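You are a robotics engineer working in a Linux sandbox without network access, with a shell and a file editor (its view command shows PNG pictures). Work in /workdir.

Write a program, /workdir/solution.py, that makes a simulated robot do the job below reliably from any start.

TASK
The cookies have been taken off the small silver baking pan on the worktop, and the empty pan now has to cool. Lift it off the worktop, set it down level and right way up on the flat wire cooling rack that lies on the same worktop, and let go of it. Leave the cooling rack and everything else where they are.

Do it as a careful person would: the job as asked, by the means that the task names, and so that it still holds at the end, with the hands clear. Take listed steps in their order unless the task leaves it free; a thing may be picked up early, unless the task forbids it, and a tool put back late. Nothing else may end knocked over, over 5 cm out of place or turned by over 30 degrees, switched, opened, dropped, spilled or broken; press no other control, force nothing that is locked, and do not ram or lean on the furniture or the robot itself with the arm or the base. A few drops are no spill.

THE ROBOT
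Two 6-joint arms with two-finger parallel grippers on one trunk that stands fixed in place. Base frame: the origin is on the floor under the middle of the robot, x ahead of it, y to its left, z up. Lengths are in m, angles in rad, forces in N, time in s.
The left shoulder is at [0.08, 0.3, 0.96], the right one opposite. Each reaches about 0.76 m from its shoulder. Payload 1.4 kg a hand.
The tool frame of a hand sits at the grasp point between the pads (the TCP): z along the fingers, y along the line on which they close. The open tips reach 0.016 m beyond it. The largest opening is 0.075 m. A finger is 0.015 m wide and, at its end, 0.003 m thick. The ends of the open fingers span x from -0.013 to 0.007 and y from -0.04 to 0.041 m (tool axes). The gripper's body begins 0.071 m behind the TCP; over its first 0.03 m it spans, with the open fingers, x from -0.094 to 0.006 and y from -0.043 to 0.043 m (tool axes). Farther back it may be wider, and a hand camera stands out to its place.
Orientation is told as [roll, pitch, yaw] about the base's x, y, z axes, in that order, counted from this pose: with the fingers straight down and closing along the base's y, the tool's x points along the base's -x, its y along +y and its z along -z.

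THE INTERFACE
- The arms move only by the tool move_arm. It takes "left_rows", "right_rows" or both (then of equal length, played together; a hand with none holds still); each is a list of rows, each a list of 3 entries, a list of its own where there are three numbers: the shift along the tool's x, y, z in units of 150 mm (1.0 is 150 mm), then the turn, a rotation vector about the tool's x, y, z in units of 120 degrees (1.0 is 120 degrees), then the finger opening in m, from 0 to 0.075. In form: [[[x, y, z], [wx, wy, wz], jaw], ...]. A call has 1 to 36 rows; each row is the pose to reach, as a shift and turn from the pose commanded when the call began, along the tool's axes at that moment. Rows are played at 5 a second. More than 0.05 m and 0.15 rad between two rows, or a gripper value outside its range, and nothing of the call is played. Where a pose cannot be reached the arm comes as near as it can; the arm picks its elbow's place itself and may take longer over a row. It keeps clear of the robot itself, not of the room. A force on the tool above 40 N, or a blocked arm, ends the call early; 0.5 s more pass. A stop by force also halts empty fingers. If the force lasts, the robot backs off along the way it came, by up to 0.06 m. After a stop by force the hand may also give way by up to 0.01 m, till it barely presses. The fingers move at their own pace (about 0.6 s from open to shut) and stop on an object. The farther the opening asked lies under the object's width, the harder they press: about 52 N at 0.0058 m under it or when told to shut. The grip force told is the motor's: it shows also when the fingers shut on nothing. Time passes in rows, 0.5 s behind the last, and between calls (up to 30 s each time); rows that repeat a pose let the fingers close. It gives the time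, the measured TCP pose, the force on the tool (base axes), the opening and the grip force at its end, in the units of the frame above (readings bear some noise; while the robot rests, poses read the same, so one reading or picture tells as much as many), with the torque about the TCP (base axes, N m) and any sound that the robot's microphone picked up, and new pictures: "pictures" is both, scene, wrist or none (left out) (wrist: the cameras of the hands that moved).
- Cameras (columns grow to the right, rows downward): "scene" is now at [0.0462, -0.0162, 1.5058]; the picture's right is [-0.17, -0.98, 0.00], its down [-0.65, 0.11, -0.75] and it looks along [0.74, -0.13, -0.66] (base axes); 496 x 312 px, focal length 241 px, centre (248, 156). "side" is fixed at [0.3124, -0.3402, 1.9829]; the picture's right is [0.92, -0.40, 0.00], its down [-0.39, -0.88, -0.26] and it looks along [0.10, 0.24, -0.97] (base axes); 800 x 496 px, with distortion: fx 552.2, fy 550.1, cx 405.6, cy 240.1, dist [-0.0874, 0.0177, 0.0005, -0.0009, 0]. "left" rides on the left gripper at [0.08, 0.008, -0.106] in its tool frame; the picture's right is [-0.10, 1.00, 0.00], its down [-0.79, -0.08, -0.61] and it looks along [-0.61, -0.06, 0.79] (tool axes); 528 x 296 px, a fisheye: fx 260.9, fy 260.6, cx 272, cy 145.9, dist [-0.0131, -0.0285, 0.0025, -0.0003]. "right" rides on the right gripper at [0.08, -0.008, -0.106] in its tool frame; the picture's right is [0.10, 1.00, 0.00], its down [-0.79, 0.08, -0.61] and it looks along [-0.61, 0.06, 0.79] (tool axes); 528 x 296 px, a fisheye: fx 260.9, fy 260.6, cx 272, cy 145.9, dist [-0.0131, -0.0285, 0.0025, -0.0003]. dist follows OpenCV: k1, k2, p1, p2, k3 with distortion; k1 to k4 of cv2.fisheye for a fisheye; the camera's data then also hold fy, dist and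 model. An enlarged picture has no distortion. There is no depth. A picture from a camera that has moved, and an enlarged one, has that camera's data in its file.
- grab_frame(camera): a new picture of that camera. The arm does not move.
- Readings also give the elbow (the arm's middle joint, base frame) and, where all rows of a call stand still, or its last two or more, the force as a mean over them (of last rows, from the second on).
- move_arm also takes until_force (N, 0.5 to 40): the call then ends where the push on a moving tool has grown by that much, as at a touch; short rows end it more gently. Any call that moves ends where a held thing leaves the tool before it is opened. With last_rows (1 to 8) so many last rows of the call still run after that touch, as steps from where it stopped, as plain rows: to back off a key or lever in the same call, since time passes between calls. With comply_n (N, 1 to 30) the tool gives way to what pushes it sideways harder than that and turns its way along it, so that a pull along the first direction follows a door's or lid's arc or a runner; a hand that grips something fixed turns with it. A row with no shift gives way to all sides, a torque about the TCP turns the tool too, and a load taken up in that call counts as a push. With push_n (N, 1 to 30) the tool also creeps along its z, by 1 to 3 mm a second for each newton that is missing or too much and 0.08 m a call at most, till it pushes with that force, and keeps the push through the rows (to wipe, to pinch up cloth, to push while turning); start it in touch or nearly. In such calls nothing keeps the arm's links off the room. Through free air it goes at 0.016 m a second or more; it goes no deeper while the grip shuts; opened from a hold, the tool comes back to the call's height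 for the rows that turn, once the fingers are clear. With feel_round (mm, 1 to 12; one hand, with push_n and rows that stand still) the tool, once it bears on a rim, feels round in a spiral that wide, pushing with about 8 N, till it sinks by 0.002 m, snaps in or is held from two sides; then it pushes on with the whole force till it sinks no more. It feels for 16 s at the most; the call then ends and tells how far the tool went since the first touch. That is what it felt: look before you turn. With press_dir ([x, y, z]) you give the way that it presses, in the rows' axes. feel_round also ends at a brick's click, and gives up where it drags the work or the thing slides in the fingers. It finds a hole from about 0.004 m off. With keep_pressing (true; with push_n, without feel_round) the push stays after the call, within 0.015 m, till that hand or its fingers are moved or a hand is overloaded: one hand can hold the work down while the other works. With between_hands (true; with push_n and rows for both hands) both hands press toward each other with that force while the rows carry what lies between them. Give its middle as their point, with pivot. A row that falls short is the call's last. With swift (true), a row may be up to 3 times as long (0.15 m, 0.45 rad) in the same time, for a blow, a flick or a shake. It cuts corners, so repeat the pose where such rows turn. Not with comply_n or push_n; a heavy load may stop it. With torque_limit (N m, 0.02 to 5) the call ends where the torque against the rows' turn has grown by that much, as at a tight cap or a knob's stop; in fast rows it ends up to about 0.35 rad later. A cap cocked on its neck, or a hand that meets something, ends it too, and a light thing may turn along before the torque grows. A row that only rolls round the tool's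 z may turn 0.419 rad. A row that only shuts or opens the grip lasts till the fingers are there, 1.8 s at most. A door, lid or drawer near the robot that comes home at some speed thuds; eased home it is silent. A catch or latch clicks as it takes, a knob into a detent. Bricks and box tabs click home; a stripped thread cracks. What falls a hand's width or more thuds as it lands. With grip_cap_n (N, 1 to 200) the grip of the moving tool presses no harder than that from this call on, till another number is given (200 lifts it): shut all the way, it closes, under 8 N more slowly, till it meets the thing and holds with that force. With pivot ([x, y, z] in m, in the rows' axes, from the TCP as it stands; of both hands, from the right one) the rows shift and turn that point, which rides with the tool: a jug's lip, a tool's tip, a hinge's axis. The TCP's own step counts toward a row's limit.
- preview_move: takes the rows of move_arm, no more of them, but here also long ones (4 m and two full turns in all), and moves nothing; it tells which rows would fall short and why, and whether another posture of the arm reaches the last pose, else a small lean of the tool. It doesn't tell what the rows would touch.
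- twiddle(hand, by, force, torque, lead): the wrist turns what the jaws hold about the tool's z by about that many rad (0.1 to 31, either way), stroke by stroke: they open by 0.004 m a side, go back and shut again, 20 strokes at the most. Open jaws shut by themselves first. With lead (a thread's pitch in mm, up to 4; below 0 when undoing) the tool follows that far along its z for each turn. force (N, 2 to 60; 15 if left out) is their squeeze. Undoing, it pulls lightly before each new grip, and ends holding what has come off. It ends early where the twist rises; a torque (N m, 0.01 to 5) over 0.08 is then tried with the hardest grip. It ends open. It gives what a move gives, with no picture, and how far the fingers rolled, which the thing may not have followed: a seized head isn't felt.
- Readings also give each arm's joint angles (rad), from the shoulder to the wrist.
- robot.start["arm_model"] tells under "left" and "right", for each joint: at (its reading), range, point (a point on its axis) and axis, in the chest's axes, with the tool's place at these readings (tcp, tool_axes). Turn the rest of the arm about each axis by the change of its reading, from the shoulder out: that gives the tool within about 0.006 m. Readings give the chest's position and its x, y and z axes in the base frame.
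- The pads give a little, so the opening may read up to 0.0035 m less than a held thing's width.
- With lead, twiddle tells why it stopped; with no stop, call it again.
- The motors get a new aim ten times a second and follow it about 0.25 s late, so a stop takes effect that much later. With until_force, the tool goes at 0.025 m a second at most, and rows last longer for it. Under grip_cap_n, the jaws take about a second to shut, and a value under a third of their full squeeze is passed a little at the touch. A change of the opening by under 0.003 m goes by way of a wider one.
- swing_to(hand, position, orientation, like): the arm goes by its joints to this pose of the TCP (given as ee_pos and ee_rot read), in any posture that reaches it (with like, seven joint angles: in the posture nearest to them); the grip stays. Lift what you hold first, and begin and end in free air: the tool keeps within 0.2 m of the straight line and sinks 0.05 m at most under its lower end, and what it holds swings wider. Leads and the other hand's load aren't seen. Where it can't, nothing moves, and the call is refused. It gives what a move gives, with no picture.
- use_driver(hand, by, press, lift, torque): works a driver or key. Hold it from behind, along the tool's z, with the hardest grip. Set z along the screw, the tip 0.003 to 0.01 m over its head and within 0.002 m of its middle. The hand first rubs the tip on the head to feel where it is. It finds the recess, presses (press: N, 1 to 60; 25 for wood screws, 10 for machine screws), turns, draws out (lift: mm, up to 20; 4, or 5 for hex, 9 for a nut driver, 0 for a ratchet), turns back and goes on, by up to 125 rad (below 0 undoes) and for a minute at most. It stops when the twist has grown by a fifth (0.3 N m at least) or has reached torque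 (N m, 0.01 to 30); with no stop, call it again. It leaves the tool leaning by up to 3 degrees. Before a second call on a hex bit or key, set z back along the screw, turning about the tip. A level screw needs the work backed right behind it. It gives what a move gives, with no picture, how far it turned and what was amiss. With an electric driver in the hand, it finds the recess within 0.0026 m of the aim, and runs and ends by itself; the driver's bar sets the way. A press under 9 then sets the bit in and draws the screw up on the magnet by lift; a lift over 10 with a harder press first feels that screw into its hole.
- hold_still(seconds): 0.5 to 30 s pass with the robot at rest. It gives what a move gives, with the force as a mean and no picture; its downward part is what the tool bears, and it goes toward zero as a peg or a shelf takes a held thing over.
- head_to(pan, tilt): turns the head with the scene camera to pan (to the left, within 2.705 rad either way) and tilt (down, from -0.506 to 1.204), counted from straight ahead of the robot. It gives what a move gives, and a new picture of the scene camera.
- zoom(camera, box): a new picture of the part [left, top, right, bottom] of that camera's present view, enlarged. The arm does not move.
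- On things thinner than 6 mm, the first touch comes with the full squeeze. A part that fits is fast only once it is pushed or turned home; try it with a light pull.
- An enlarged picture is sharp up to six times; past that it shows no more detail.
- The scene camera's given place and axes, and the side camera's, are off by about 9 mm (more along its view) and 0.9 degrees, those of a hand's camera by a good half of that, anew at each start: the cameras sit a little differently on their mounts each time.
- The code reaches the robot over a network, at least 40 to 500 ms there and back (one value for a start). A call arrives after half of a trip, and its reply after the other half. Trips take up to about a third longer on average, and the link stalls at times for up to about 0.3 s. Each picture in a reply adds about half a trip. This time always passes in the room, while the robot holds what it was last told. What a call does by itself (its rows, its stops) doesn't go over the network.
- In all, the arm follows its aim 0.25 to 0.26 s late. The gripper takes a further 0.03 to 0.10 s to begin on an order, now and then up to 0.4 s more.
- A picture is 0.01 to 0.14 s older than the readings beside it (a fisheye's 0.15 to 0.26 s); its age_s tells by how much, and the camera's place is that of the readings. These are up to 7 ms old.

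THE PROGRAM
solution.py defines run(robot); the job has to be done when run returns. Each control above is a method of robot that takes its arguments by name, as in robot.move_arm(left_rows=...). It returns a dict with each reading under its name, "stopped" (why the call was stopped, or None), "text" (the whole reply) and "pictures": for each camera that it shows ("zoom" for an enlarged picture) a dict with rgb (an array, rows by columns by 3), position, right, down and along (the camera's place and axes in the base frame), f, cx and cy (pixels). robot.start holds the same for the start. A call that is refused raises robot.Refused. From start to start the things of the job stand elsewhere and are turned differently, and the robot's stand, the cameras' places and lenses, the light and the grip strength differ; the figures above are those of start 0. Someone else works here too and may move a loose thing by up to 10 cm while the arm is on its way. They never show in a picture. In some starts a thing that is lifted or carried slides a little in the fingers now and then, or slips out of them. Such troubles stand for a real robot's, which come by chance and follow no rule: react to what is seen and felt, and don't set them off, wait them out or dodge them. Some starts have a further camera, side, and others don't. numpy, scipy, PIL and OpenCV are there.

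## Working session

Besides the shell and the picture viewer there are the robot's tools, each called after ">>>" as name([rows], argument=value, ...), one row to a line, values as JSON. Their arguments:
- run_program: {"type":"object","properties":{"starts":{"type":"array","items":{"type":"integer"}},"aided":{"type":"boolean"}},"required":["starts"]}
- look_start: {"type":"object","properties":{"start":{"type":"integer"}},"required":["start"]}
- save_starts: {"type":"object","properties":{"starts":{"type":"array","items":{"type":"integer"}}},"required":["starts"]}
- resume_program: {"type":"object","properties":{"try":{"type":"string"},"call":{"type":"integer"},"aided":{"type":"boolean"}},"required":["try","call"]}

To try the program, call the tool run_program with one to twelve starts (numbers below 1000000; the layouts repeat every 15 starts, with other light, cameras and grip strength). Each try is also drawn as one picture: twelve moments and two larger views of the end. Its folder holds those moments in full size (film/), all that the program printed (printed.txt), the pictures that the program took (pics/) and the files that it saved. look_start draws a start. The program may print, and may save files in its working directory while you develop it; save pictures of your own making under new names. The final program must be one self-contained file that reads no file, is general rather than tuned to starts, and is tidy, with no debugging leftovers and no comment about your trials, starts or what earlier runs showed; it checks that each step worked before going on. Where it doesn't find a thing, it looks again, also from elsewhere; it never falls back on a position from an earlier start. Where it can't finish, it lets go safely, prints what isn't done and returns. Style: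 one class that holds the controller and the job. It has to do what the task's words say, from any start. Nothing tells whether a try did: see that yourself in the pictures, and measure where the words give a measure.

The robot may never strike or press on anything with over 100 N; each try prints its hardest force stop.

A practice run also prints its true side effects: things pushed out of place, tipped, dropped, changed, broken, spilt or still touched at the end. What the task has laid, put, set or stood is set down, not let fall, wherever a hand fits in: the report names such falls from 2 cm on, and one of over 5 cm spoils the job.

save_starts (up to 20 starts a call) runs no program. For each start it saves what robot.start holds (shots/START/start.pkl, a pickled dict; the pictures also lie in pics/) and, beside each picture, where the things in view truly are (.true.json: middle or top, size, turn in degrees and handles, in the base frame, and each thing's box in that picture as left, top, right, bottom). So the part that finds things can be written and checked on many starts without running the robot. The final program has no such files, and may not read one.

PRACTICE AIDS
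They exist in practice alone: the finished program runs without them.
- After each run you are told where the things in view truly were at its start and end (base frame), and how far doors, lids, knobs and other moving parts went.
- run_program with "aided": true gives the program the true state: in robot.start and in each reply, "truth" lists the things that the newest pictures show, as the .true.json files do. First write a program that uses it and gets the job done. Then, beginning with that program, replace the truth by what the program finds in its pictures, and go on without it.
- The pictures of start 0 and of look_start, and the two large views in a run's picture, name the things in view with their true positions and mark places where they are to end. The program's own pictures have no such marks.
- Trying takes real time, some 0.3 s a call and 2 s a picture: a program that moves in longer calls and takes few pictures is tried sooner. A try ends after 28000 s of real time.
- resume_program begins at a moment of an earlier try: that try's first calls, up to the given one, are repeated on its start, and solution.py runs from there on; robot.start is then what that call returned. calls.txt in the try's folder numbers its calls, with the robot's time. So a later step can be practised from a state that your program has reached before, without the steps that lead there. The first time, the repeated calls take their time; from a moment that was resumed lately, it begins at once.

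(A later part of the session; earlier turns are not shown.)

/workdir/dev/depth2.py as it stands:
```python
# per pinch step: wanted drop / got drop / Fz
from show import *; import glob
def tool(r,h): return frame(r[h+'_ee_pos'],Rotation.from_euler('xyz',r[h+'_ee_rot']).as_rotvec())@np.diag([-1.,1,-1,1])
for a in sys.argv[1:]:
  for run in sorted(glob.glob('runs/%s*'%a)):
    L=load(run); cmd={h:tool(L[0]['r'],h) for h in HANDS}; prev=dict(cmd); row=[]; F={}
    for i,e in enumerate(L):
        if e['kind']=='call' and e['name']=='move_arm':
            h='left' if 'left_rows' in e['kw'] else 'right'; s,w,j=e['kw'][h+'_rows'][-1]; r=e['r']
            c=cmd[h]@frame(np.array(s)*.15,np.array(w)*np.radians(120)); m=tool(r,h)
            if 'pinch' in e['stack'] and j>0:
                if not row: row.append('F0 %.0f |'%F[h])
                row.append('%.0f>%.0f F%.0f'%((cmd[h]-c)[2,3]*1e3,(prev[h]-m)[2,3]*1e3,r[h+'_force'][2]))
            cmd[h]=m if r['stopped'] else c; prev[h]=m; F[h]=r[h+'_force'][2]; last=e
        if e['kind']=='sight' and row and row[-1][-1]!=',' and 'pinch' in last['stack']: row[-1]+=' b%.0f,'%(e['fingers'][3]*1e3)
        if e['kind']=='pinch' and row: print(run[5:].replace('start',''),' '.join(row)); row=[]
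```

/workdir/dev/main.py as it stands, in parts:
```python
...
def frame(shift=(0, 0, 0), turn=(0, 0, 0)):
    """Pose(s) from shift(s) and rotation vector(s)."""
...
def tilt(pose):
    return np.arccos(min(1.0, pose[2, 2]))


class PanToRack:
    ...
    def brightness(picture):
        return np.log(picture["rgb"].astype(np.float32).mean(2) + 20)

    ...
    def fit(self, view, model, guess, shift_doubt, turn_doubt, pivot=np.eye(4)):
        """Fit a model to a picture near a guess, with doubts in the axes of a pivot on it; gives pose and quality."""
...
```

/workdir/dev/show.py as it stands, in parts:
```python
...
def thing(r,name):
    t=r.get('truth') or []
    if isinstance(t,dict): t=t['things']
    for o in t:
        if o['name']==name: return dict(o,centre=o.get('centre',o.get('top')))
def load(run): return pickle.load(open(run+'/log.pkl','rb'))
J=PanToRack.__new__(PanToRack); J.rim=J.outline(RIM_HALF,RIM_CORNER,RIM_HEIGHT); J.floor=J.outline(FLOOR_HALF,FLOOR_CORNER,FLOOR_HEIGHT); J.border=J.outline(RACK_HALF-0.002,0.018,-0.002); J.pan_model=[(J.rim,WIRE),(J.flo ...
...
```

>>> run_program(starts=[1000,1003,1005,1010], aided=true)

```text
start 1000: the program ran to its end; ended at 171 s after 132 calls; force stops 0; side effects: small pan doesn't lie flat; picture: runs/021_start1000/film.png
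truly, at the start (base frame, m): small baking pan middle [0.532, -0.213, 0.922], turned -93.0 degrees; cooling rack top [0.59, 0.102, 0.928], turned 0.0 degrees; cooling rack middle [0.59, 0.102, 0.919], turned 0.0 degrees; dish cloth middle [0.602, 0.508, 0.911], its own corners [[0.433, 0.667, 0.911], [0.444, 0.362, 0.912], [0.752, 0.361, 0.911], [0.741, 0.665, 0.911]], 100% lying open; top supply cupboard drawer middle [0.663, 0.378, 0.787], slid to 0.0 (shut 0.0, open 0.475); mini oven door middle [0.667, -0.451, 1.053], turned to -0.0 degrees (shut 0.0, open 88.0); left supply cupboard cupboard door middle [0.465, -0.118, 0.515], turned to 0.0 degrees (shut 0.0, open 94.0); second supply cupboard drawer middle [0.663, 0.378, 0.641], slid to 0.0 (shut 0.0, open 0.475)
truly, at the end (base frame, m): small baking pan middle [0.57, -0.272, 0.941], turned -91.0 degrees; cooling rack top [0.59, 0.102, 0.928], turned 0.0 degrees; dish cloth middle [0.602, 0.508, 0.911], its own corners [[0.433, 0.667, 0.911], [0.444, 0.362, 0.912], [0.752, 0.361, 0.911], [0.741, 0.665, 0.911]], 100% lying open; mini oven door middle [0.667, -0.451, 1.053], turned to -0.0 degrees (shut 0.0, open 88.0)
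truly, parts that move: top supply cupboard drawer slides from 0 (shut) to 475 (open) mm: 0 at the start, 0 to 0 on the way, 0 at the end; mini oven door turns from 0 (shut) to 88 (open) degrees: -0 at the start, -0 to -0 on the way, -0 at the end; left supply cupboard cupboard door turns from 0 (shut) to 94 (open) degrees: 0 at the start, 0 to 0 on the way, 0 at the end; second supply cupboard drawer slides from 0 (shut) to 475 (open) mm: 0 at the start, 0 to 0 on the way, 0 at the end; mini oven timer dial turns from 0 (shut) to 270 (open) degrees: -0 at the start, -0 to -0 on the way, -0 at the end; mini oven temperature dial turns from 0 (shut) to 270 (open) degrees: -0 at the start, -0 to -0 on the way, -0 at the end
Starting afresh: the pan is not where it was.
Starting afresh: the pan is sliding in the fingers.
Starting afresh: the pan has slipped out of the fingers.
Not done: the pan has not been set down on the cooling rack as asked (the pan was not found).

start 1003: the program ran to its end; ended at 293 s after 153 calls; force stops 0; side effects: none; picture: runs/021_start1003/film.png
truly, at the start (base frame, m): small baking pan middle [0.549, -0.145, 0.922], turned 80.0 degrees; cooling rack top [0.59, 0.163, 0.928], turned 0.0 degrees; cooling rack middle [0.59, 0.163, 0.919], turned 0.0 degrees; dish cloth middle [0.602, 0.558, 0.911], its own corners [[0.433, 0.717, 0.911], [0.444, 0.412, 0.912], [0.752, 0.411, 0.911], [0.741, 0.715, 0.911]], 100% lying open; top supply cupboard drawer middle [0.663, 0.428, 0.787], slid to 0.0 (shut 0.0, open 0.475); mini oven door middle [0.667, -0.401, 1.053], turned to -0.0 degrees (shut 0.0, open 88.0); right supply cupboard cupboard door middle [0.465, -0.475, 0.515], turned to 0.0 degrees (shut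 0.0, open 94.0); second supply cupboard drawer middle [0.663, 0.428, 0.641], slid to 0.0 (shut 0.0, open 0.475)
truly, at the end (base frame, m): small baking pan middle [0.606, 0.16, 0.94], turned 177.0 degrees; cooling rack top [0.591, 0.163, 0.928], turned 0.0 degrees; dish cloth middle [0.602, 0.558, 0.911], its own corners [[0.433, 0.717, 0.911], [0.444, 0.412, 0.912], [0.752, 0.411, 0.911], [0.741, 0.715, 0.911]], 100% lying open; mini oven door middle [0.667, -0.401, 1.053], turned to -0.0 degrees (shut 0.0, open 88.0); mini oven timer dial middle [0.653, -0.622, 1.004], turned to -0.0 degrees (shut 0.0, open 270.0); mini oven temperature dial middle [0.653, -0.622, 1.102], turned to -0.0 degrees (shut 0.0, open 270.0)
truly, parts that move: top supply cupboard drawer slides from 0 (shut) to 475 (open) mm: 0 at the start, 0 to 0 on the way, 0 at the end; mini oven door turns from 0 (shut) to 88 (open) degrees: -0 at the start, -0 to -0 on the way, -0 at the end; right supply cupboard cupboard door turns from 0 (shut) to 94 (open) degrees: 0 at the start, 0 to 0 on the way, 0 at the end; second supply cupboard drawer slides from 0 (shut) to 475 (open) mm: 0 at the start, 0 to 0 on the way, 0 at the end; mini oven timer dial turns from 0 (shut) to 270 (open) degrees: -0 at the start, -0 to -0 on the way, -0 at the end; mini oven temperature dial turns from 0 (shut) to 270 (open) degrees: -0 at the start, -0 to -0 on the way, -0 at the end; left supply cupboard cupboard door turns from 0 (shut) to 94 (open) degrees: 0 at the start, 0 to 0 on the way, 0 at the end
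Done: the pan lies level on the cooling rack and the hands are clear.

start 1005: the program ran to its end; ended at 216 s after 152 calls; force stops 0; side effects: none; picture: runs/021_start1005/film.png
truly, at the start (base frame, m): small baking pan middle [0.521, -0.295, 0.922], turned 71.0 degrees; cooling rack top [0.59, 0.09, 0.928], turned 0.0 degrees; cooling rack middle [0.59, 0.09, 0.919], turned 0.0 degrees; mini oven timer dial middle [0.653, -0.622, 1.004], turned to -0.0 degrees (shut 0.0, open 270.0); dish cloth middle [0.602, 0.558, 0.911], its own corners [[0.433, 0.717, 0.911], [0.444, 0.412, 0.912], [0.752, 0.411, 0.911], [0.741, 0.715, 0.911]], 100% lying open; top supply cupboard drawer middle [0.663, 0.428, 0.787], slid to 0.0 (shut 0.0, open 0.475); mini oven temperature dial middle [0.653, -0.622, 1.102], turned to -0.0 degrees (shut 0.0, open 270.0); right supply cupboard cupboard door middle [0.465, -0.475, 0.515], turned to 0.0 degrees (shut 0.0, open 94.0)
truly, at the end (base frame, m): small baking pan middle [0.598, 0.086, 0.94], turned 179.0 degrees; cooling rack top [0.59, 0.09, 0.928], turned 0.0 degrees; dish cloth middle [0.602, 0.558, 0.911], its own corners [[0.433, 0.717, 0.911], [0.444, 0.412, 0.912], [0.752, 0.411, 0.911], [0.741, 0.715, 0.911]], 100% lying open; mini oven door middle [0.667, -0.401, 1.053], turned to -0.0 degrees (shut 0.0, open 88.0); mini oven timer dial middle [0.653, -0.622, 1.004], turned to -0.0 degrees (shut 0.0, open 270.0); mini oven temperature dial middle [0.653, -0.622, 1.102], turned to -0.0 degrees (shut 0.0, open 270.0)
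truly, parts that move: mini oven timer dial turns from 0 (shut) to 270 (open) degrees: -0 at the start, -0 to -0 on the way, -0 at the end; top supply cupboard drawer slides from 0 (shut) to 475 (open) mm: 0 at the start, 0 to 0 on the way, 0 at the end; mini oven temperature dial turns from 0 (shut) to 270 (open) degrees: -0 at the start, -0 to -0 on the way, -0 at the end; right supply cupboard cupboard door turns from 0 (shut) to 94 (open) degrees: 0 at the start, 0 to 0 on the way, 0 at the end; mini oven door turns from 0 (shut) to 88 (open) degrees: -0 at the start, -0 to -0 on the way, -0 at the end; left supply cupboard cupboard door turns from 0 (shut) to 94 (open) degrees: 0 at the start, 0 to 0 on the way, 0 at the end; second supply cupboard drawer slides from 0 (shut) to 475 (open) mm: 0 at the start, 0 to 0 on the way, 0 at the end
Done: the pan lies level on the cooling rack and the hands are clear.

start 1010: the program ran to its end; ended at 164 s after 106 calls; force stops 0; side effects: none; picture: runs/021_start1010/film.png
truly, at the start (base frame, m): small baking pan middle [0.53, -0.298, 0.922], turned 89.0 degrees; cooling rack top [0.591, 0.107, 0.928], turned -90.0 degrees; cooling rack middle [0.591, 0.107, 0.919], turned -90.0 degrees; dish cloth middle [0.602, 0.508, 0.911], its own corners [[0.433, 0.667, 0.911], [0.444, 0.362, 0.912], [0.752, 0.361, 0.911], [0.741, 0.665, 0.911]], 100% lying open; top supply cupboard drawer middle [0.663, 0.378, 0.787], slid to 0.0 (shut 0.0, open 0.475); mini oven door middle [0.667, -0.451, 1.053], turned to -0.0 degrees (shut 0.0, open 88.0); second supply cupboard drawer middle [0.663, 0.378, 0.641], slid to 0.0 (shut 0.0, open 0.475); left supply cupboard cupboard door middle [0.465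, -0.118, 0.515], turned to 0.0 degrees (shut 0.0, open 94.0)
truly, at the end (base frame, m): small baking pan middle [0.594, 0.097, 0.94], turned 90.0 degrees; cooling rack top [0.59, 0.107, 0.928], turned -90.0 degrees; dish cloth middle [0.602, 0.508, 0.911], its own corners [[0.433, 0.667, 0.911], [0.444, 0.362, 0.912], [0.752, 0.361, 0.911], [0.741, 0.665, 0.911]], 100% lying open; mini oven door middle [0.667, -0.451, 1.053], turned to -0.0 degrees (shut 0.0, open 88.0)
truly, parts that move: top supply cupboard drawer slides from 0 (shut) to 475 (open) mm: 0 at the start, 0 to 0 on the way, 0 at the end; mini oven door turns from 0 (shut) to 88 (open) degrees: -0 at the start, -0 to -0 on the way, -0 at the end; second supply cupboard drawer slides from 0 (shut) to 475 (open) mm: 0 at the start, 0 to 0 on the way, 0 at the end; left supply cupboard cupboard door turns from 0 (shut) to 94 (open) degrees: 0 at the start, 0 to 0 on the way, 0 at the end; mini oven temperature dial turns from 0 (shut) to 270 (open) degrees: -0 at the start, -0 to -0 on the way, -0 at the end; mini oven timer dial turns from 0 (shut) to 270 (open) degrees: -0 at the start, -0 to -0 on the way, -0 at the end
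Done: the pan lies level on the cooling rack and the hands are clear.
```

```bash
cd /workdir; python dev/brief.py 021; python dev/depth2.py 021; for r in runs/021*; do python dev/show.py $r x | grep -m1 survey; done
```

```text
runs/021_start1000
   21 survey pan [ 506. -212.  915.] rel [ -44. -308.] 86 tilt 3.3 q 0.64 0.59 | 0.33 0.03 room -310
   grip right long lean 0
   wrist q min 0.40 0.34 0.03
   84 survey pan [ 553. -286.  899.] rel [ -45. -386.] 88 tilt 1.4 q 0.61 0.47 | 0.55 0.42 room -387
   grip right long lean 7
   227 SLIDE a 38 -> 57 foot 0.907
   241 SLIDE a 57 -> 70 foot 0.907
   wrist q min 0.56 0.47 0.29 | held a 38..70 bk -4..-1 al 1 gf 57 looks 9 | carry foot -3..-3 tilt<=12; last foot -3
   320 survey pan [ 558. -280.  910.] rel [ -38. -380.] 93 tilt 4.5 q 0.41 0.30 | 0.54 0.44 room -inf
   grip right long lean 0
   wrist q min 0.48 0.20 0.03 | held a 48..50 bk 7..10 al 5 gf 57 looks 2
runs/021_start1003
   36 survey pan [ 522. -144.  905.] rel [-112. -293.] 80 tilt 3.1 q 0.34 0.11 | 0.56 0.51 room -301
   grip left long lean 15
   187 moved_rack [14.4 12.7] [-45.  13.] MOVED
   wrist q min 0.30 0.18 0.05 | held a 40..41 bk -0..7 al 1 gf 54 looks 19 | carry foot 26..39 tilt<=4; last foot 18
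   429 survey pan [688.  96. 913.] rel [ 93. -66.] 133 tilt 0.3 q 0.58 0.47 | 0.55 0.49 room -85
   grip left short lean 0
   wrist q min 0.45 0.21 0.27 | held a 37..40 bk -9..-6 al 2 gf 54 looks 12 | carry foot 36..40 tilt<=2; last foot 18
   706 survey pan [606. 151. 910.] rel [  9. -11.] 169 tilt 0.5 q 0.58 0.52 | 0.53 0.46 room 4
   grip left short lean 0
   wrist q min 0.50 0.27 0.29 | held a 37..43 bk -11..-8 al 4 gf 54 looks 9 | carry foot 37..42 tilt<=2; last foot 17
   938 survey pan [614. 160. 911.] rel [17. -2.] 177 tilt 0.8 q 0.55 0.47 | 0.53 0.47 room 25
runs/021_start1005
   33 survey pan [ 509. -284.  908.] rel [ -33. -388.] 71 tilt 3.7 q 0.27 0.10 | 0.58 0.49 room -inf
   grip right long lean 0
   168 moved_rack [14.9 13.6] [37. -3.] MOVED
   wrist q min 0.35 0.19 0.24 | held a 39..42 bk -4..12 al 2 gf 52 looks 20 | carry foot 17..39 tilt<=5; last foot 17
   455 survey pan [512. 176. 929.] rel [-61.  79.] 133 tilt 0.6 q 0.55 0.38 | 0.56 0.49 room -98
   grip left short lean 7
   wrist q min 0.46 0.27 0.23 | held a 38..39 bk -13..-9 al 1 gf 52 looks 11 | carry foot 38..44 tilt<=3; last foot 17
   714 survey pan [587.  84. 930.] rel [ 14. -13.] 171 tilt 0.7 q 0.55 0.47 | 0.52 0.47 room 4
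   grip left short lean 0
   wrist q min 0.51 0.37 0.22 | held a 37..43 bk -15..-7 al 2 gf 52 looks 10 | carry foot 38..50 tilt<=2; last foot 18
   959 survey pan [583.  95. 929.] rel [10. -2.] -1 tilt 1.4 q 0.54 0.49 | 0.54 0.46 room 27
runs/021_start1010
   33 survey pan [ 564. -279.  917.] rel [-395.   11.] -2 tilt 3.9 q 0.41 0.25 | 0.60 0.50 room -inf
   grip right long lean 7
   332 moved_rack [2.4 1.9] [ 25. -21.] 
   wrist q min 0.48 0.30 0.26 | held a 36..41 bk -8..-3 al 1 gf 50 looks 17 | carry foot 19..33 tilt<=5; last foot 18
   392 survey pan [553.  92. 938.] rel [-9. 28.] 4 tilt 0.8 q 0.59 0.51 | 0.57 0.53 room -2
   grip left long lean 0
   wrist q min 0.56 0.27 0.26 | held a 37..44 bk -9..-1 al 2 gf 50 looks 8 | carry foot 40..42 tilt<=1; last foot 17
   602 survey pan [586.  92. 939.] rel [-8. -6.] 1 tilt 0.9 q 0.59 0.47 | 0.57 0.50 room 25
021_1000 F0 1 | 7>5 F1 b22, 6>6 F0 b14, 7>5 F3 b8, 3>0 F4 b6, 4>2 F6 b2, 4>0 F4 b-0, 6>0 F6 b-2, 6>0 F7 b-3,
021_1000 F0 3 | 6>5 F2 b20, 7>7 F2 b12, 6>4 F2 b6, 4>0 F4 b6, 5>1 F4 b4, 5>-1 F5 b-2,
021_1003 F0 0 | 7>10 F2 b18, 5>2 F1 b14, 7>6 F-1 b7, 3>-1 F2 b5, 6>5 F1 b2, 4>3 F2 b1, 4>0 F4 b1, 3>0 F5 b2, 3>-0 F3 b1,
021_1003 F0 0 | 8>11 F-1 b16, 5>3 F1 b9, 4>2 F2 b6, 4>7 F-1 b-1, 2>1 F-2 b-4, 3>0 F-1 b-5, 3>0 F-0 b-7,
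021_1003 F0 -1 | 6>-1 F2 b22, 10>10 F3 b14, 7>7 F2 b6, 3>5 F1 b1, 2>4 F-1 b-6, 2>0 F1 b-8,
021_1005 F0 -1 | 6>3 F0 b25, 7>4 F2 b20, 8>8 F2 b14, 6>6 F3 b7, 4>5 F2 b1, 3>3 F2 b-1, 3>4 F1 b-3, 3>2 F2 b-7,
021_1005 F0 1 | 6>7 F1 b17, 6>7 F3 b10, 3>1 F2 b7, 4>7 F1 b0, 3>2 F1 b-3, 3>3 F0 b-6,
021_1005 F0 -0 | 6>5 F-1 b17, 7>4 F1 b11, 8>9 F-1 b2, 3>2 F-1 b-1, 4>1 F1 b-3, 4>4 F1 b-7,
021_1010 F0 1 | 7>4 F2 b22, 9>10 F1 b12, 5>6 F1 b5, 2>1 F2 b-1, 4>1 F3 b-3, 4>0 F6 b-3, 4>0 F4 b-5,
021_1010 F0 1 | 5>5 F1 b18, 7>5 F2 b11, 7>8 F1 b4, 3>5 F1 b-2, 2>3 F-0 b-7,
21 survey pan [ 506.  -212.2  915.3] 86 tilt 3.3 q 0.64 0.59 0.37 36 rack [550.3  95.7] q 0.33 0.03 0 cpu 1.3 scans [26.4 15.4 12.1 10.5]
36 survey pan [ 521.5 -144.2  904.7] 80 tilt 3.1 q 0.34 0.11 0.04 36 rack [633.7 148.6] q 0.56 0.51 0 cpu 2.3 scans [16.5 16.8]
33 survey pan [ 509.  -283.8  907.7] 71 tilt 3.7 q 0.27 0.10 0.00 54 rack [541.7 104.5] q 0.58 0.49 0 cpu 2.1 scans [14.6 13.5 19.4 19.5]
33 survey pan [ 563.6 -279.3  917.1] 88 tilt 3.9 q 0.41 0.25 0.00 54 rack [576.4 116. ] q 0.60 0.50 90 cpu 2.1 scans [ 7.7  4.4 29.2 28.1]
```

View /workdir/runs/021_start1000/film.png

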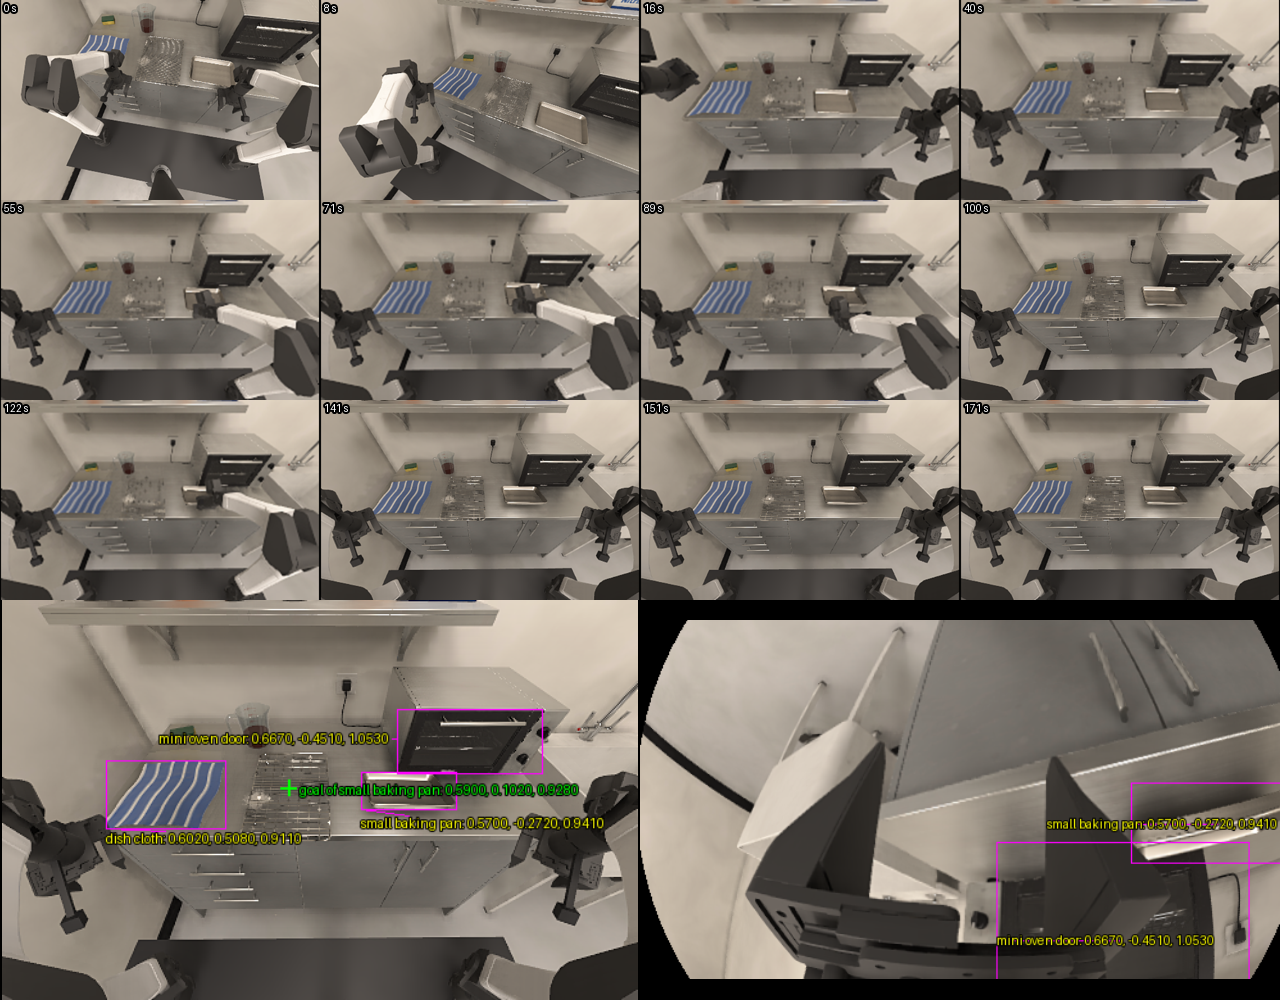

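```bash
cd /workdir; python dev/show.py runs/021_start1000 | cut -c1-200 | sed -n 1,200p | grep -v "^[0-9]* let_go \[" ; python - <<'E'
import sys; sys.path.insert(0,'dev')
from show import *
L=load('runs/021_start1000'); p=None
for i,e in enumerate(L):
    if e['kind']=='call':
        t=thing(e['r'],'small baking pan')
        if t and (t['centre'],t['yaw'],t['tilt'])!=p: p=(t['centre'],t['yaw'],t['tilt']); print(i,e['name'],e['stack'][1:4],t['centre'],t['yaw'],t['tilt'],t['foot_top_z'],e['r'].get('right_ee_pos'))
print([t for t in L[0]['r']['truth'] if 'oven' in t['name']] if isinstance(L[0]['r']['truth'],list) else L[0]['r']['truth'])
E
```

```text
21 survey pan [ 506.  -212.2  915.3] 86 tilt 3.3 q 0.64 0.59 0.37 36 rack [550.3  95.7] q 0.33 0.03 0 cpu 1.3 scans [26.4 15.4 12.1 10.5]
   room -310
23 grip right [ 0.  97.8] lean 0 cpu 0.8
 39 approach a 34 out  0.8 al  2.8 bk129.1 q 0.60 0.51 0.35 n19 nose  0.2 roll -2.3 low  -5 gap75.0 gf  0 Fz  2 | err [-1.  6.  1.] yaw -0 tilt 0 foot   0
 43 approach a 37 out -2.3 al -3.2 bk 73.8 q 0.61 0.55 0.35 n18 nose  0.4 roll -2.3 low  -4 gap75.0 gf  0 Fz  1 | err [-0.  2.  2.] yaw -1 tilt 0 foot   0
 63 approach a 37 out -0.4 al -0.4 bk 44.4 q 0.40 0.34 0.03 n15 nose  0.4 roll -2.3 low  -4 gap49.9 gf  0 Fz  2 | err [-12.  74.   2.] yaw -2 tilt 0 foot   0
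84 survey pan [ 553.1 -285.8  898.5] 88 tilt 1.4 q 0.61 0.47 0.38 36 rack [593.8 100.4] q 0.55 0.42 1 cpu 1.8 scans [22.9  5.8  7.9  3.9 21.9 21. ]
   room -387
86 grip right [ 0.  97.8] lean 7 cpu 0.9
102 approach a 34 out-11.5 al  9.9 bk101.9 q 0.63 0.55 0.39 n19 nose  2.0 roll -2.3 low  -6 gap75.0 gf  0 Fz  2 | err [6. 8. 1.] yaw -0 tilt 0 foot   0
106 approach a 37 out  0.2 al  0.5 bk 73.0 q 0.65 0.54 0.38 n19 nose  2.1 roll -2.3 low  -8 gap75.0 gf  0 Fz  2 | err [ 7.  9. -0.] yaw -0 tilt 0 foot   0
110 approach a 37 out -1.3 al -1.7 bk 44.3 q 0.58 0.50 0.40 n17 nose  2.5 roll -1.8 low  -8 gap49.9 gf  0 Fz  1 | err [ 7.  6. -1.] yaw -1 tilt 0 foot   0
114 approach a 37 out -0.7 al -3.4 bk 29.0 q 0.60 0.58 0.38 n16 nose  2.2 roll -1.8 low -10 gap29.9 gf  0 Fz  1 | err [ 6.  5. -4.] yaw -1 tilt 0 foot   0
118 pinch    a 37 out  0.0 al  1.5 bk 21.8 q 0.59 0.57 0.33 n17 nose  2.7 roll -1.8 low  -9 gap22.1 gf  0 Fz  1 | err [ 7.  5. -1.] yaw -1 tilt 0 foot   0
122 pinch    a 37 out -1.2 al  0.3 bk 14.5 q 0.59 0.59 0.37 n15 nose  2.8 roll -2.0 low -10 gap22.1 gf  0 Fz  0 | err [ 7.  5. -2.] yaw -1 tilt 0 foot   0
126 pinch    a 37 out -0.3 al -1.0 bk  8.1 q 0.59 0.59 0.35 n15 nose  3.0 roll -2.0 low -10 gap22.1 gf  0 Fz  3 | err [ 7.  4. -2.] yaw -1 tilt 0 foot   0
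130 pinch    a 37 out -1.1 al -1.3 bk  6.2 q 0.57 0.51 0.37 n15 nose  2.8 roll -1.8 low  -9 gap22.1 gf  0 Fz  4 | err [ 7.  3. -1.] yaw -1 tilt 0 foot   0
134 pinch    a 38 out -0.9 al  1.1 bk  2.5 q 0.56 0.47 0.37 n14 nose  2.5 roll -1.8 low  -8 gap15.9 gf  0 Fz  6 | err [ 8.  3. -1.] yaw -2 tilt 0 foot   0
138 pinch    a 38 out -3.9 al  1.2 bk -0.4 q 0.61 0.61 0.35 n12 nose  2.4 roll -1.7 low  -8 gap15.9 gf  0 Fz  4 | err [ 5.  4. -1.] yaw -2 tilt 0 foot   0
142 pinch    a 38 out -4.2 al -0.8 bk -1.7 q 0.64 0.66 0.34 n11 nose  2.4 roll -1.5 low  -7 gap15.9 gf  0 Fz  6 | err [ 4.  3. -1.] yaw -2 tilt 0 foot   0
146 pinch    a 38 out -5.5 al -1.0 bk -3.1 q 0.64 0.66 0.36 n11 nose  2.4 roll -1.6 low  -7 gap15.9 gf  0 Fz  7 | err [ 3.  3. -1.] yaw -2 tilt 0 foot   0
150 pinch    a 38 out -1.2 al -1.9 bk -3.2 q 0.63 0.59 0.35 n12 nose  2.3 roll -1.7 low  -7 gap 6.9 gf 57 Fz  6 | err [ 2.  2. -0.] yaw -2 tilt 0 foot   0
165 lift     a 38 out  0.7 al -1.4 bk -2.2 q 0.64 0.59 0.37 n12 nose -0.1 roll -0.1 low   1 gap 6.9 gf 57 Fz  1 | err [4. 3. 2.] yaw -1 tilt 0 foot   0
180 lift     a 38 out  0.8 al -1.5 bk -2.6 q 0.62 0.56 0.33 n12 nose -4.2 roll -0.1 low   1 gap 6.9 gf 57 Fz -5 | err [5. 5. 2.] yaw -1 tilt 4 foot  -1
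194 lift     a 38 out  0.7 al -0.8 bk -2.9 q 0.62 0.57 0.34 n12 nose -1.8 roll -0.1 low  22 gap 6.9 gf 57 Fz -5 | err [5. 5. 3.] yaw -1 tilt 2 foot  18
208 lift     a 38 out  0.6 al -1.0 bk -3.0 q 0.61 0.54 0.36 n12 nose  1.2 roll -0.9 low  37 gap 6.9 gf 56 Fz -4 | err [5. 3. 3.] yaw -2 tilt 1 foot  33
213 moved_rack [22.2 22.2] [-3.  3.] -1 
227 carry    a 57 out  1.4 al -0.5 bk -4.1 q 0.66 0.67 0.29 n11 nose-14.4 roll  0.7 low   4 gap 7.6 gf 57 Fz -2 | err [-6.  4.  9.] yaw -1 tilt 12 foot  -3
241 carry    a 70 out  0.5 al -1.1 bk -3.0 q 0.71 0.72 0.31 n10 nose-11.8 roll  1.1 low   5 gap 7.4 gf 57 Fz  6 | err [-9.  1.  9.] yaw -2 tilt 10 foot  -3
262 let_go   a 69 out  1.2 al -0.9 bk -3.5 q 0.70 0.72 0.34 n10 nose-12.3 roll  0.9 low   3 gap 7.1 gf 57 Fz  7 | err [-8.  1.  7.] yaw -3 tilt 10 foot  -3
279 let_go   a 69 out  0.8 al -0.1 bk -2.9 q 0.71 0.73 0.30 n10 nose-12.0 roll  0.9 low   2 gap 7.1 gf 56 Fz 11 | err [-8.  1.  6.] yaw -3 tilt 10 foot  -3
296 let_go   a 69 out  1.6 al  0.6 bk -0.7 q 0.71 0.74 0.33 n10 nose-11.6 roll  1.1 low   2 gap 7.1 gf 57 Fz 14 | err [-6.  0.  6.] yaw -3 tilt 10 foot  -3
320 survey pan [ 558.3 -280.1  910.1] 94 tilt 4.5 q 0.41 0.30 0.32 36 rack [592.4 100.1] q 0.54 0.44 1 cpu 1.9 scans [ 6.3  4.4  4.9  3.8 23.6 22.6]
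   room -inf
322 grip right [ 0.  97.8] lean 0 cpu 0.9
338 approach a 40 out 15.3 al -7.9 bk116.3 q 0.57 0.31 0.21 n18 nose -5.5 roll -4.3 low -11 gap75.0 gf  0 Fz  0 | err [ 21. -18. -12.] yaw  3 tilt 11 foot  -3
342 approach a 36 out -0.3 al -3.8 bk 68.5 q 0.51 0.23 0.22 n18 nose -4.7 roll -4.5 low -12 gap75.0 gf  0 Fz -2 | err [ 17. -21. -12.] yaw  2 tilt 11 foot  -3
346 approach a 37 out -6.2 al -2.5 bk 48.0 q 0.50 0.25 0.26 n18 nose -4.5 roll -4.2 low -11 gap49.9 gf  0 Fz -0 | err [ 16. -23. -13.] yaw  2 tilt 11 foot  -3
350 approach a 37 out -3.2 al -0.7 bk 27.2 q 0.49 0.25 0.31 n18 nose -4.3 roll -4.0 low -10 gap29.9 gf  0 Fz  2 | err [ 16. -25. -12.] yaw  1 tilt 11 foot  -3
354 approach a 36 out  1.2 al  2.4 bk 28.2 q 0.48 0.20 0.32 n17 nose -4.0 roll -3.7 low -10 gap29.9 gf  0 Fz  3 | err [ 17. -23. -13.] yaw  1 tilt 11 foot  -3
358 pinch    a 37 out -1.7 al  5.0 bk 20.3 q 0.52 0.22 0.31 n17 nose -4.0 roll -3.5 low  -9 gap22.1 gf  0 Fz  2 | err [ 16. -21. -12.] yaw  2 tilt 11 foot  -3
362 pinch    a 37 out  0.8 al  0.2 bk 12.4 q 0.54 0.25 0.32 n16 nose -3.8 roll -3.3 low  -7 gap22.1 gf  0 Fz  2 | err [ 15. -21. -12.] yaw  2 tilt 11 foot  -3
366 pinch    a 37 out -1.4 al -0.5 bk  6.3 q 0.51 0.20 0.32 n15 nose -3.8 roll -3.2 low  -7 gap22.1 gf  0 Fz  2 | err [ 15. -20. -11.] yaw  2 tilt 10 foot  -3
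370 pinch    a 38 out -2.7 al  1.1 bk  5.7 q 0.49 0.22 0.30 n13 nose -4.0 roll -3.4 low  -8 gap16.1 gf  1 Fz  4 | err [ 16. -18. -11.] yaw  2 tilt 10 foot  -3
374 pinch    a 38 out -2.8 al  3.1 bk  3.9 q 0.51 0.23 0.30 n13 nose -4.0 roll -3.3 low  -8 gap16.3 gf  2 Fz  4 | err [ 16. -17. -10.] yaw  2 tilt 10 foot  -3
378 pinch    a 38 out -5.8 al  0.2 bk -1.8 q 0.50 0.25 0.30 n13 nose -3.1 roll -3.5 low  -1 gap19.6 gf 47 Fz  5 | err [ 14. -18.  -7.] yaw  2 tilt 11 foot  -3
382 pinch    a 39 out -4.8 al  4.5 bk 11.9 q 0.52 0.24 0.27 n12 nose -4.3 roll -3.4 low  -9 gap 9.4 gf 57 Fz  9 | err [ 14. -15. -14.] yaw  1 tilt 12 foot  -4
397 lift     a 48 out -3.8 al  5.4 bk  9.6 q 0.54 0.45 0.03 n12 nose -9.2 roll -4.7 low -29 gap 9.4 gf 57 Fz  6 | err [  9. -12. -24.] yaw  1 tilt 11 foot  -3
412 lift     a 50 out  0.8 al  5.2 bk  7.1 q 0.60 0.70 0.30 n12 nose -3.3 roll -2.6 low   0 gap13.1 gf 57 Fz -1 | err [ 15. -14.  -6.] yaw  1 tilt 11 foot  -3
1 move_arm ['run', 'park', 'travel'] [0.532, -0.213, 0.922] -93.0 0 [0.91, 0.935] [0.3069, -0.2977, 0.8845]
44 move_arm ['run', 'transfer', 'approach'] [0.544, -0.285, 0.922] -92.0 0 [0.91, 0.935] [0.4075, -0.2038, 0.9686]
135 move_arm ['run', 'transfer', 'pinch'] [0.545, -0.285, 0.922] -92.0 0 [0.91, 0.935] [0.4554, -0.2765, 0.9293]
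139 move_arm ['run', 'transfer', 'pinch'] [0.548, -0.285, 0.922] -92.0 0 [0.91, 0.935] [0.4583, -0.2761, 0.9289]
143 move_arm ['run', 'transfer', 'pinch'] [0.55, -0.286, 0.922] -92.0 0 [0.91, 0.935] [0.4611, -0.2764, 0.9287]
147 move_arm ['run', 'transfer', 'pinch'] [0.555, -0.286, 0.922] -92.0 0 [0.91, 0.935] [0.4619, -0.2764, 0.9265]
152 move_arm ['run', 'transfer', 'lift'] [0.552, -0.287, 0.922] -92.0 0 [0.91, 0.935] [0.4587, -0.2774, 0.928]
167 move_arm ['run', 'transfer', 'lift'] [0.537, -0.288, 0.928] -92.0 4 [0.909, 0.948] [0.4449, -0.2766, 0.9407]
181 move_arm ['run', 'transfer', 'lift'] [0.546, -0.288, 0.945] -93.0 2 [0.928, 0.961] [0.4539, -0.2759, 0.9545]
195 move_arm ['run', 'transfer', 'lift'] [0.555, -0.285, 0.959] -92.0 1 [0.943, 0.975] [0.4626, -0.2757, 0.9641]
214 move_arm ['run', 'transfer', 'carry'] [0.564, -0.272, 0.939] -92.0 12 [0.907, 0.972] [0.4662, -0.2621, 0.9753]
228 move_arm ['run', 'transfer', 'carry'] [0.565, -0.272, 0.937] -92.0 10 [0.907, 0.968] [0.4636, -0.2634, 0.9705]
245 move_arm ['run', 'let_go', 'set_down'] [0.564, -0.272, 0.937] -92.0 10 [0.907, 0.968] [0.4631, -0.2632, 0.9699]
281 move_arm ['run', 'let_go', 'set_down'] [0.564, -0.272, 0.936] -92.0 10 [0.907, 0.966] [0.4633, -0.2636, 0.967]
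299 move_arm ['run', 'let_go', 'drive'] [0.564, -0.272, 0.937] -92.0 10 [0.907, 0.966] [0.4701, -0.2638, 0.9564]
300 move_arm ['run', 'let_go', 'nudge'] [0.563, -0.272, 0.937] -92.0 10 [0.907, 0.968] [0.4649, -0.2573, 0.9614]
301 move_arm ['run', 'let_go', 'nudge'] [0.563, -0.272, 0.938] -92.0 11 [0.907, 0.968] [0.4263, -0.2591, 0.9723]
363 move_arm ['run', 'transfer', 'pinch'] [0.563, -0.272, 0.937] -92.0 10 [0.907, 0.968] [0.4792, -0.2929, 0.9493]
371 move_arm ['run', 'transfer', 'pinch'] [0.562, -0.272, 0.936] -92.0 10 [0.907, 0.966] [0.4814, -0.2934, 0.9479]
375 move_arm ['run', 'transfer', 'pinch'] [0.564, -0.272, 0.939] -92.0 11 [0.907, 0.971] [0.4869, -0.291, 0.9492]
379 move_arm ['run', 'transfer', 'pinch'] [0.567, -0.273, 0.939] -91.0 12 [0.906, 0.972] [0.4817, -0.2944, 0.9551]
384 move_arm ['run', 'transfer', 'lift'] [0.567, -0.273, 0.938] -91.0 11 [0.907, 0.969] [0.4804, -0.2927, 0.9538]
399 move_arm ['run', 'transfer', 'lift'] [0.566, -0.273, 0.938] -91.0 11 [0.907, 0.969] [0.4799, -0.292, 0.9567]
413 move_arm ['run', 'transfer', 'lift'] [0.566, -0.273, 0.939] -91.0 12 [0.907, 0.972] [0.4791, -0.2915, 0.9609]
415 move_arm ['run', 'let_go', 'drive'] [0.57, -0.272, 0.941] -91.0 13 [0.906, 0.976] [0.4749, -0.2831, 0.9815]
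[{'name': 'mini oven door', 'centre': [0.667, -0.451, 1.053], 'handles': [[0.623, -0.448, 1.148]], 'moves': 'turns', 'axis': [0.0, -1.0, 0.0], 'pivot': [0.667, -0.49, 0.932], 'now': -0.0, 'shut_open': [0.0, 88.0]}]
```

```bash
cd /workdir; cat > dev/t12.py <<'E'
# head fits with tilt hypotheses, on all logged close-ups
from show import *; import glob; from multiprocessing import Pool
cv2.setNumThreads(1)
D=[]
for run in sorted(glob.glob('runs/01[4-8]_*')+glob.glob('runs/02[1-9]_*')):
    L=load(run); z=None
    for i,e in enumerate(L):
        if e['kind']=='call' and e['name']=='zoom': z=e
        if e['kind']=='fit' and e['args'][1]==2 and e['args'][3]==.012 and z['kw']['camera']=='scene':
            D.append((run[5:],i,e['args'][0],e['args'][2],thing(z['r'],'small baking pan')))
def one(d):
    run,i,pic,g,t=d; view=(pic,J.brightness(pic)); o=[]
    for turn in((0,0,0),(.17,0,0),(-.17,0,0),(0,.13,0),(0,-.13,0)):
        P,q=J.fit(view,J.pan_model,g@frame(turn=turn),.012 if not any(turn) else .016,.045 if not any(turn) else .06)
        o.append((q,np.degrees(tilt(P)),np.linalg.norm(P[:2,3]-t['centre'][:2])*1e3 if t else -1))
    return run,i,t and t['tilt'],np.array(o)
with Pool() as p: R=p.map(one,D)
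for run,i,tt,o in R:
    b=o[1:][o[1:,0].argmax()]
    if tt or b[0]>o[0,0]+.0 or o[0,0]<.45: print(run,i,'true tilt',tt,'plain q %.2f t %.0f d %.0f'%tuple(o[0]),'| best other q %.2f t %.0f d %.0f'%tuple(b))
print(len(R))
E
OMP_NUM_THREADS=1 OPENBLAS_NUM_THREADS=1 python dev/t12.py
```

```text
014_start12 89 true tilt 0 plain q 0.58 t 0 d 8 | best other q 0.59 t 1 d 12
014_start12 442 true tilt 0 plain q 0.56 t 1 d 6 | best other q 0.57 t 1 d 9
014_start16 403 true tilt 0 plain q 0.56 t 1 d 15 | best other q 0.56 t 1 d 14
014_start20 398 true tilt 0 plain q 0.56 t 2 d 19 | best other q 0.57 t 1 d 17
014_start23 12 true tilt 0 plain q 0.60 t 1 d 16 | best other q 0.63 t 1 d 15
014_start23 181 true tilt 0 plain q 0.59 t 1 d 14 | best other q 0.61 t 1 d 14
014_start23 844 true tilt 0 plain q 0.56 t 1 d 17 | best other q 0.57 t 1 d 17
014_start24 12 true tilt 0 plain q 0.63 t 1 d 5 | best other q 0.64 t 1 d 4
014_start6 11 true tilt 0 plain q 0.58 t 0 d 4 | best other q 0.61 t 0 d 2
014_start6 348 true tilt 0 plain q 0.58 t 0 d 5 | best other q 0.59 t 1 d 5
015_start18 12 true tilt 0 plain q 0.59 t 1 d 15 | best other q 0.62 t 1 d 15
015_start21 11 true tilt 0 plain q 0.62 t 0 d 8 | best other q 0.63 t 1 d 8
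015_start29 12 true tilt 0 plain q 0.65 t 1 d 5 | best other q 0.66 t 1 d 5
016_start17 12 true tilt 0 plain q 0.56 t 0 d 18 | best other q 0.57 t 0 d 18
016_start17 265 true tilt 0 plain q 0.60 t 0 d 17 | best other q 0.60 t 0 d 17
016_start17 651 true tilt 6 plain q 0.56 t 6 d 18 | best other q 0.57 t 7 d 18
016_start17 1151 true tilt 0 plain q 0.59 t 1 d 18 | best other q 0.60 t 1 d 19
016_start18 12 true tilt 0 plain q 0.59 t 1 d 16 | best other q 0.62 t 1 d 15
016_start18 332 true tilt 5 plain q 0.58 t 5 d 16 | best other q 0.59 t 5 d 15
016_start18 755 true tilt 0 plain q 0.53 t 0 d 12 | best other q 0.54 t 0 d 12
016_start18 1286 true tilt 0 plain q 0.54 t 1 d 11 | best other q 0.55 t 0 d 12
016_start19 12 true tilt 0 plain q 0.63 t 0 d 1 | best other q 0.65 t 0 d 3
016_start19 381 true tilt 5 plain q 0.65 t 4 d 1 | best other q 0.66 t 4 d 2
016_start19 844 true tilt 0 plain q 0.61 t 1 d 6 | best other q 0.63 t 1 d 8
016_start29 12 true tilt 0 plain q 0.64 t 1 d 6 | best other q 0.67 t 0 d 7
016_start29 411 true tilt 5 plain q 0.60 t 4 d 5 | best other q 0.60 t 5 d 6
017_start17 12 true tilt 0 plain q 0.58 t 1 d 18 | best other q 0.58 t 0 d 18
017_start17 364 true tilt 0 plain q 0.54 t 2 d 20 | best other q 0.56 t 1 d 19
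017_start18 12 true tilt 0 plain q 0.59 t 1 d 15 | best other q 0.61 t 1 d 15
017_start18 386 true tilt 0 plain q 0.58 t 0 d 12 | best other q 0.59 t 0 d 11
017_start18 679 true tilt 0 plain q 0.57 t 1 d 8 | best other q 0.58 t 0 d 11
017_start25 12 true tilt 0 plain q 0.62 t 1 d 19 | best other q 0.64 t 1 d 19
017_start25 430 true tilt 0 plain q 0.59 t 0 d 19 | best other q 0.60 t 1 d 21
017_start25 717 true tilt 0 plain q 0.55 t 2 d 22 | best other q 0.58 t 1 d 20
017_start26 360 true tilt 0 plain q 0.61 t 0 d 5 | best other q 0.62 t 0 d 5
017_start27 12 true tilt 0 plain q 0.59 t 1 d 10 | best other q 0.60 t 1 d 11
017_start27 359 true tilt 0 plain q 0.55 t 1 d 11 | best other q 0.55 t 1 d 11
018_start1000 23 true tilt 0 plain q 0.38 t 1 d 197 | best other q 0.39 t 3 d 190
018_start1000 78 true tilt 0 plain q 0.62 t 1 d 9 | best other q 0.63 t 2 d 8
018_start1000 151 true tilt 0 plain q 0.63 t 1 d 10 | best other q 0.63 t 1 d 11
018_start1000 556 true tilt 0 plain q 0.54 t 0 d 12 | best other q 0.57 t 0 d 9
018_start1000 835 true tilt 0 plain q 0.53 t 1 d 12 | best other q 0.55 t 1 d 11
018_start1001 20 true tilt 0 plain q 0.64 t 1 d 12 | best other q 0.65 t 0 d 12
018_start1001 625 true tilt 0 plain q 0.59 t 1 d 11 | best other q 0.60 t 0 d 13
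018_start1002 428 true tilt 0 plain q 0.52 t 1 d 9 | best other q 0.53 t 8 d 26
018_start1003 23 true tilt 0 plain q 0.22 t 1 d 428 | best other q 0.26 t 11 d 439
018_start1003 29 true tilt 0 plain q 0.27 t 0 d 191 | best other q 0.28 t 4 d 202
018_start1004 23 true tilt 0 plain q 0.17 t 4 d 607 | best other q 0.23 t 10 d 611
018_start1004 29 true tilt 0 plain q 0.37 t 4 d 341 | best other q 0.38 t 5 d 337
018_start1005 20 true tilt 0 plain q 0.63 t 1 d 17 | best other q 0.65 t 0 d 16
018_start1005 440 true tilt 0 plain q 0.57 t 0 d 17 | best other q 0.58 t 0 d 19
018_start1005 713 true tilt 0 plain q 0.55 t 1 d 17 | best other q 0.56 t 0 d 18
021_start1000 313 true tilt 11 plain q 0.41 t 4 d 9 | best other q 0.63 t 11 d 9
021_start1000 429 true tilt 13 plain q 0.23 t 1 d 548 | best other q 0.28 t 9 d 564
021_start1000 432 true tilt 13 plain q 0.21 t 2 d 612 | best other q 0.24 t 3 d 611
021_start1000 435 true tilt 13 plain q 0.18 t 1 d 212 | best other q 0.17 t 8 d 200
021_start1000 451 true tilt 13 plain q 0.22 t 2 d 1005 | best other q 0.22 t 11 d 997
021_start1000 454 true tilt 13 plain q 0.20 t 6 d 502 | best other q 0.25 t 4 d 499
021_start1000 457 true tilt 13 plain q 0.20 t 2 d 1209 | best other q 0.21 t 15 d 1208
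021_start1000 467 true tilt 13 plain q 0.27 t 3 d 423 | best other q 0.28 t 3 d 442
021_start1000 470 true tilt 13 plain q 0.23 t 1 d 692 | best other q 0.27 t 11 d 686
021_start1000 473 true tilt 13 plain q 0.30 t 3 d 329 | best other q 0.33 t 5 d 332
021_start1000 483 true tilt 13 plain q 0.18 t 2 d 732 | best other q 0.22 t 11 d 731
021_start1000 486 true tilt 13 plain q 0.24 t 3 d 565 | best other q 0.27 t 8 d 575
021_start1000 489 true tilt 13 plain q 0.33 t 2 d 22 | best other q 0.62 t 14 d 10
021_start1003 422 true tilt 0 plain q 0.57 t 0 d 6 | best other q 0.58 t 0 d 6
021_start1003 699 true tilt 0 plain q 0.57 t 0 d 9 | best other q 0.57 t 0 d 9
021_start1003 931 true tilt 0 plain q 0.55 t 1 d 9 | best other q 0.56 t 0 d 7
021_start1005 448 true tilt 0 plain q 0.55 t 0 d 16 | best other q 0.57 t 0 d 17
021_start1005 707 true tilt 0 plain q 0.54 t 1 d 17 | best other q 0.55 t 1 d 17
021_start1005 952 true tilt 0 plain q 0.53 t 1 d 17 | best other q 0.54 t 1 d 17
021_start1010 385 true tilt 0 plain q 0.59 t 1 d 8 | best other q 0.61 t 1 d 10
021_start1010 595 true tilt 0 plain q 0.58 t 1 d 8 | best other q 0.61 t 1 d 9
88
```

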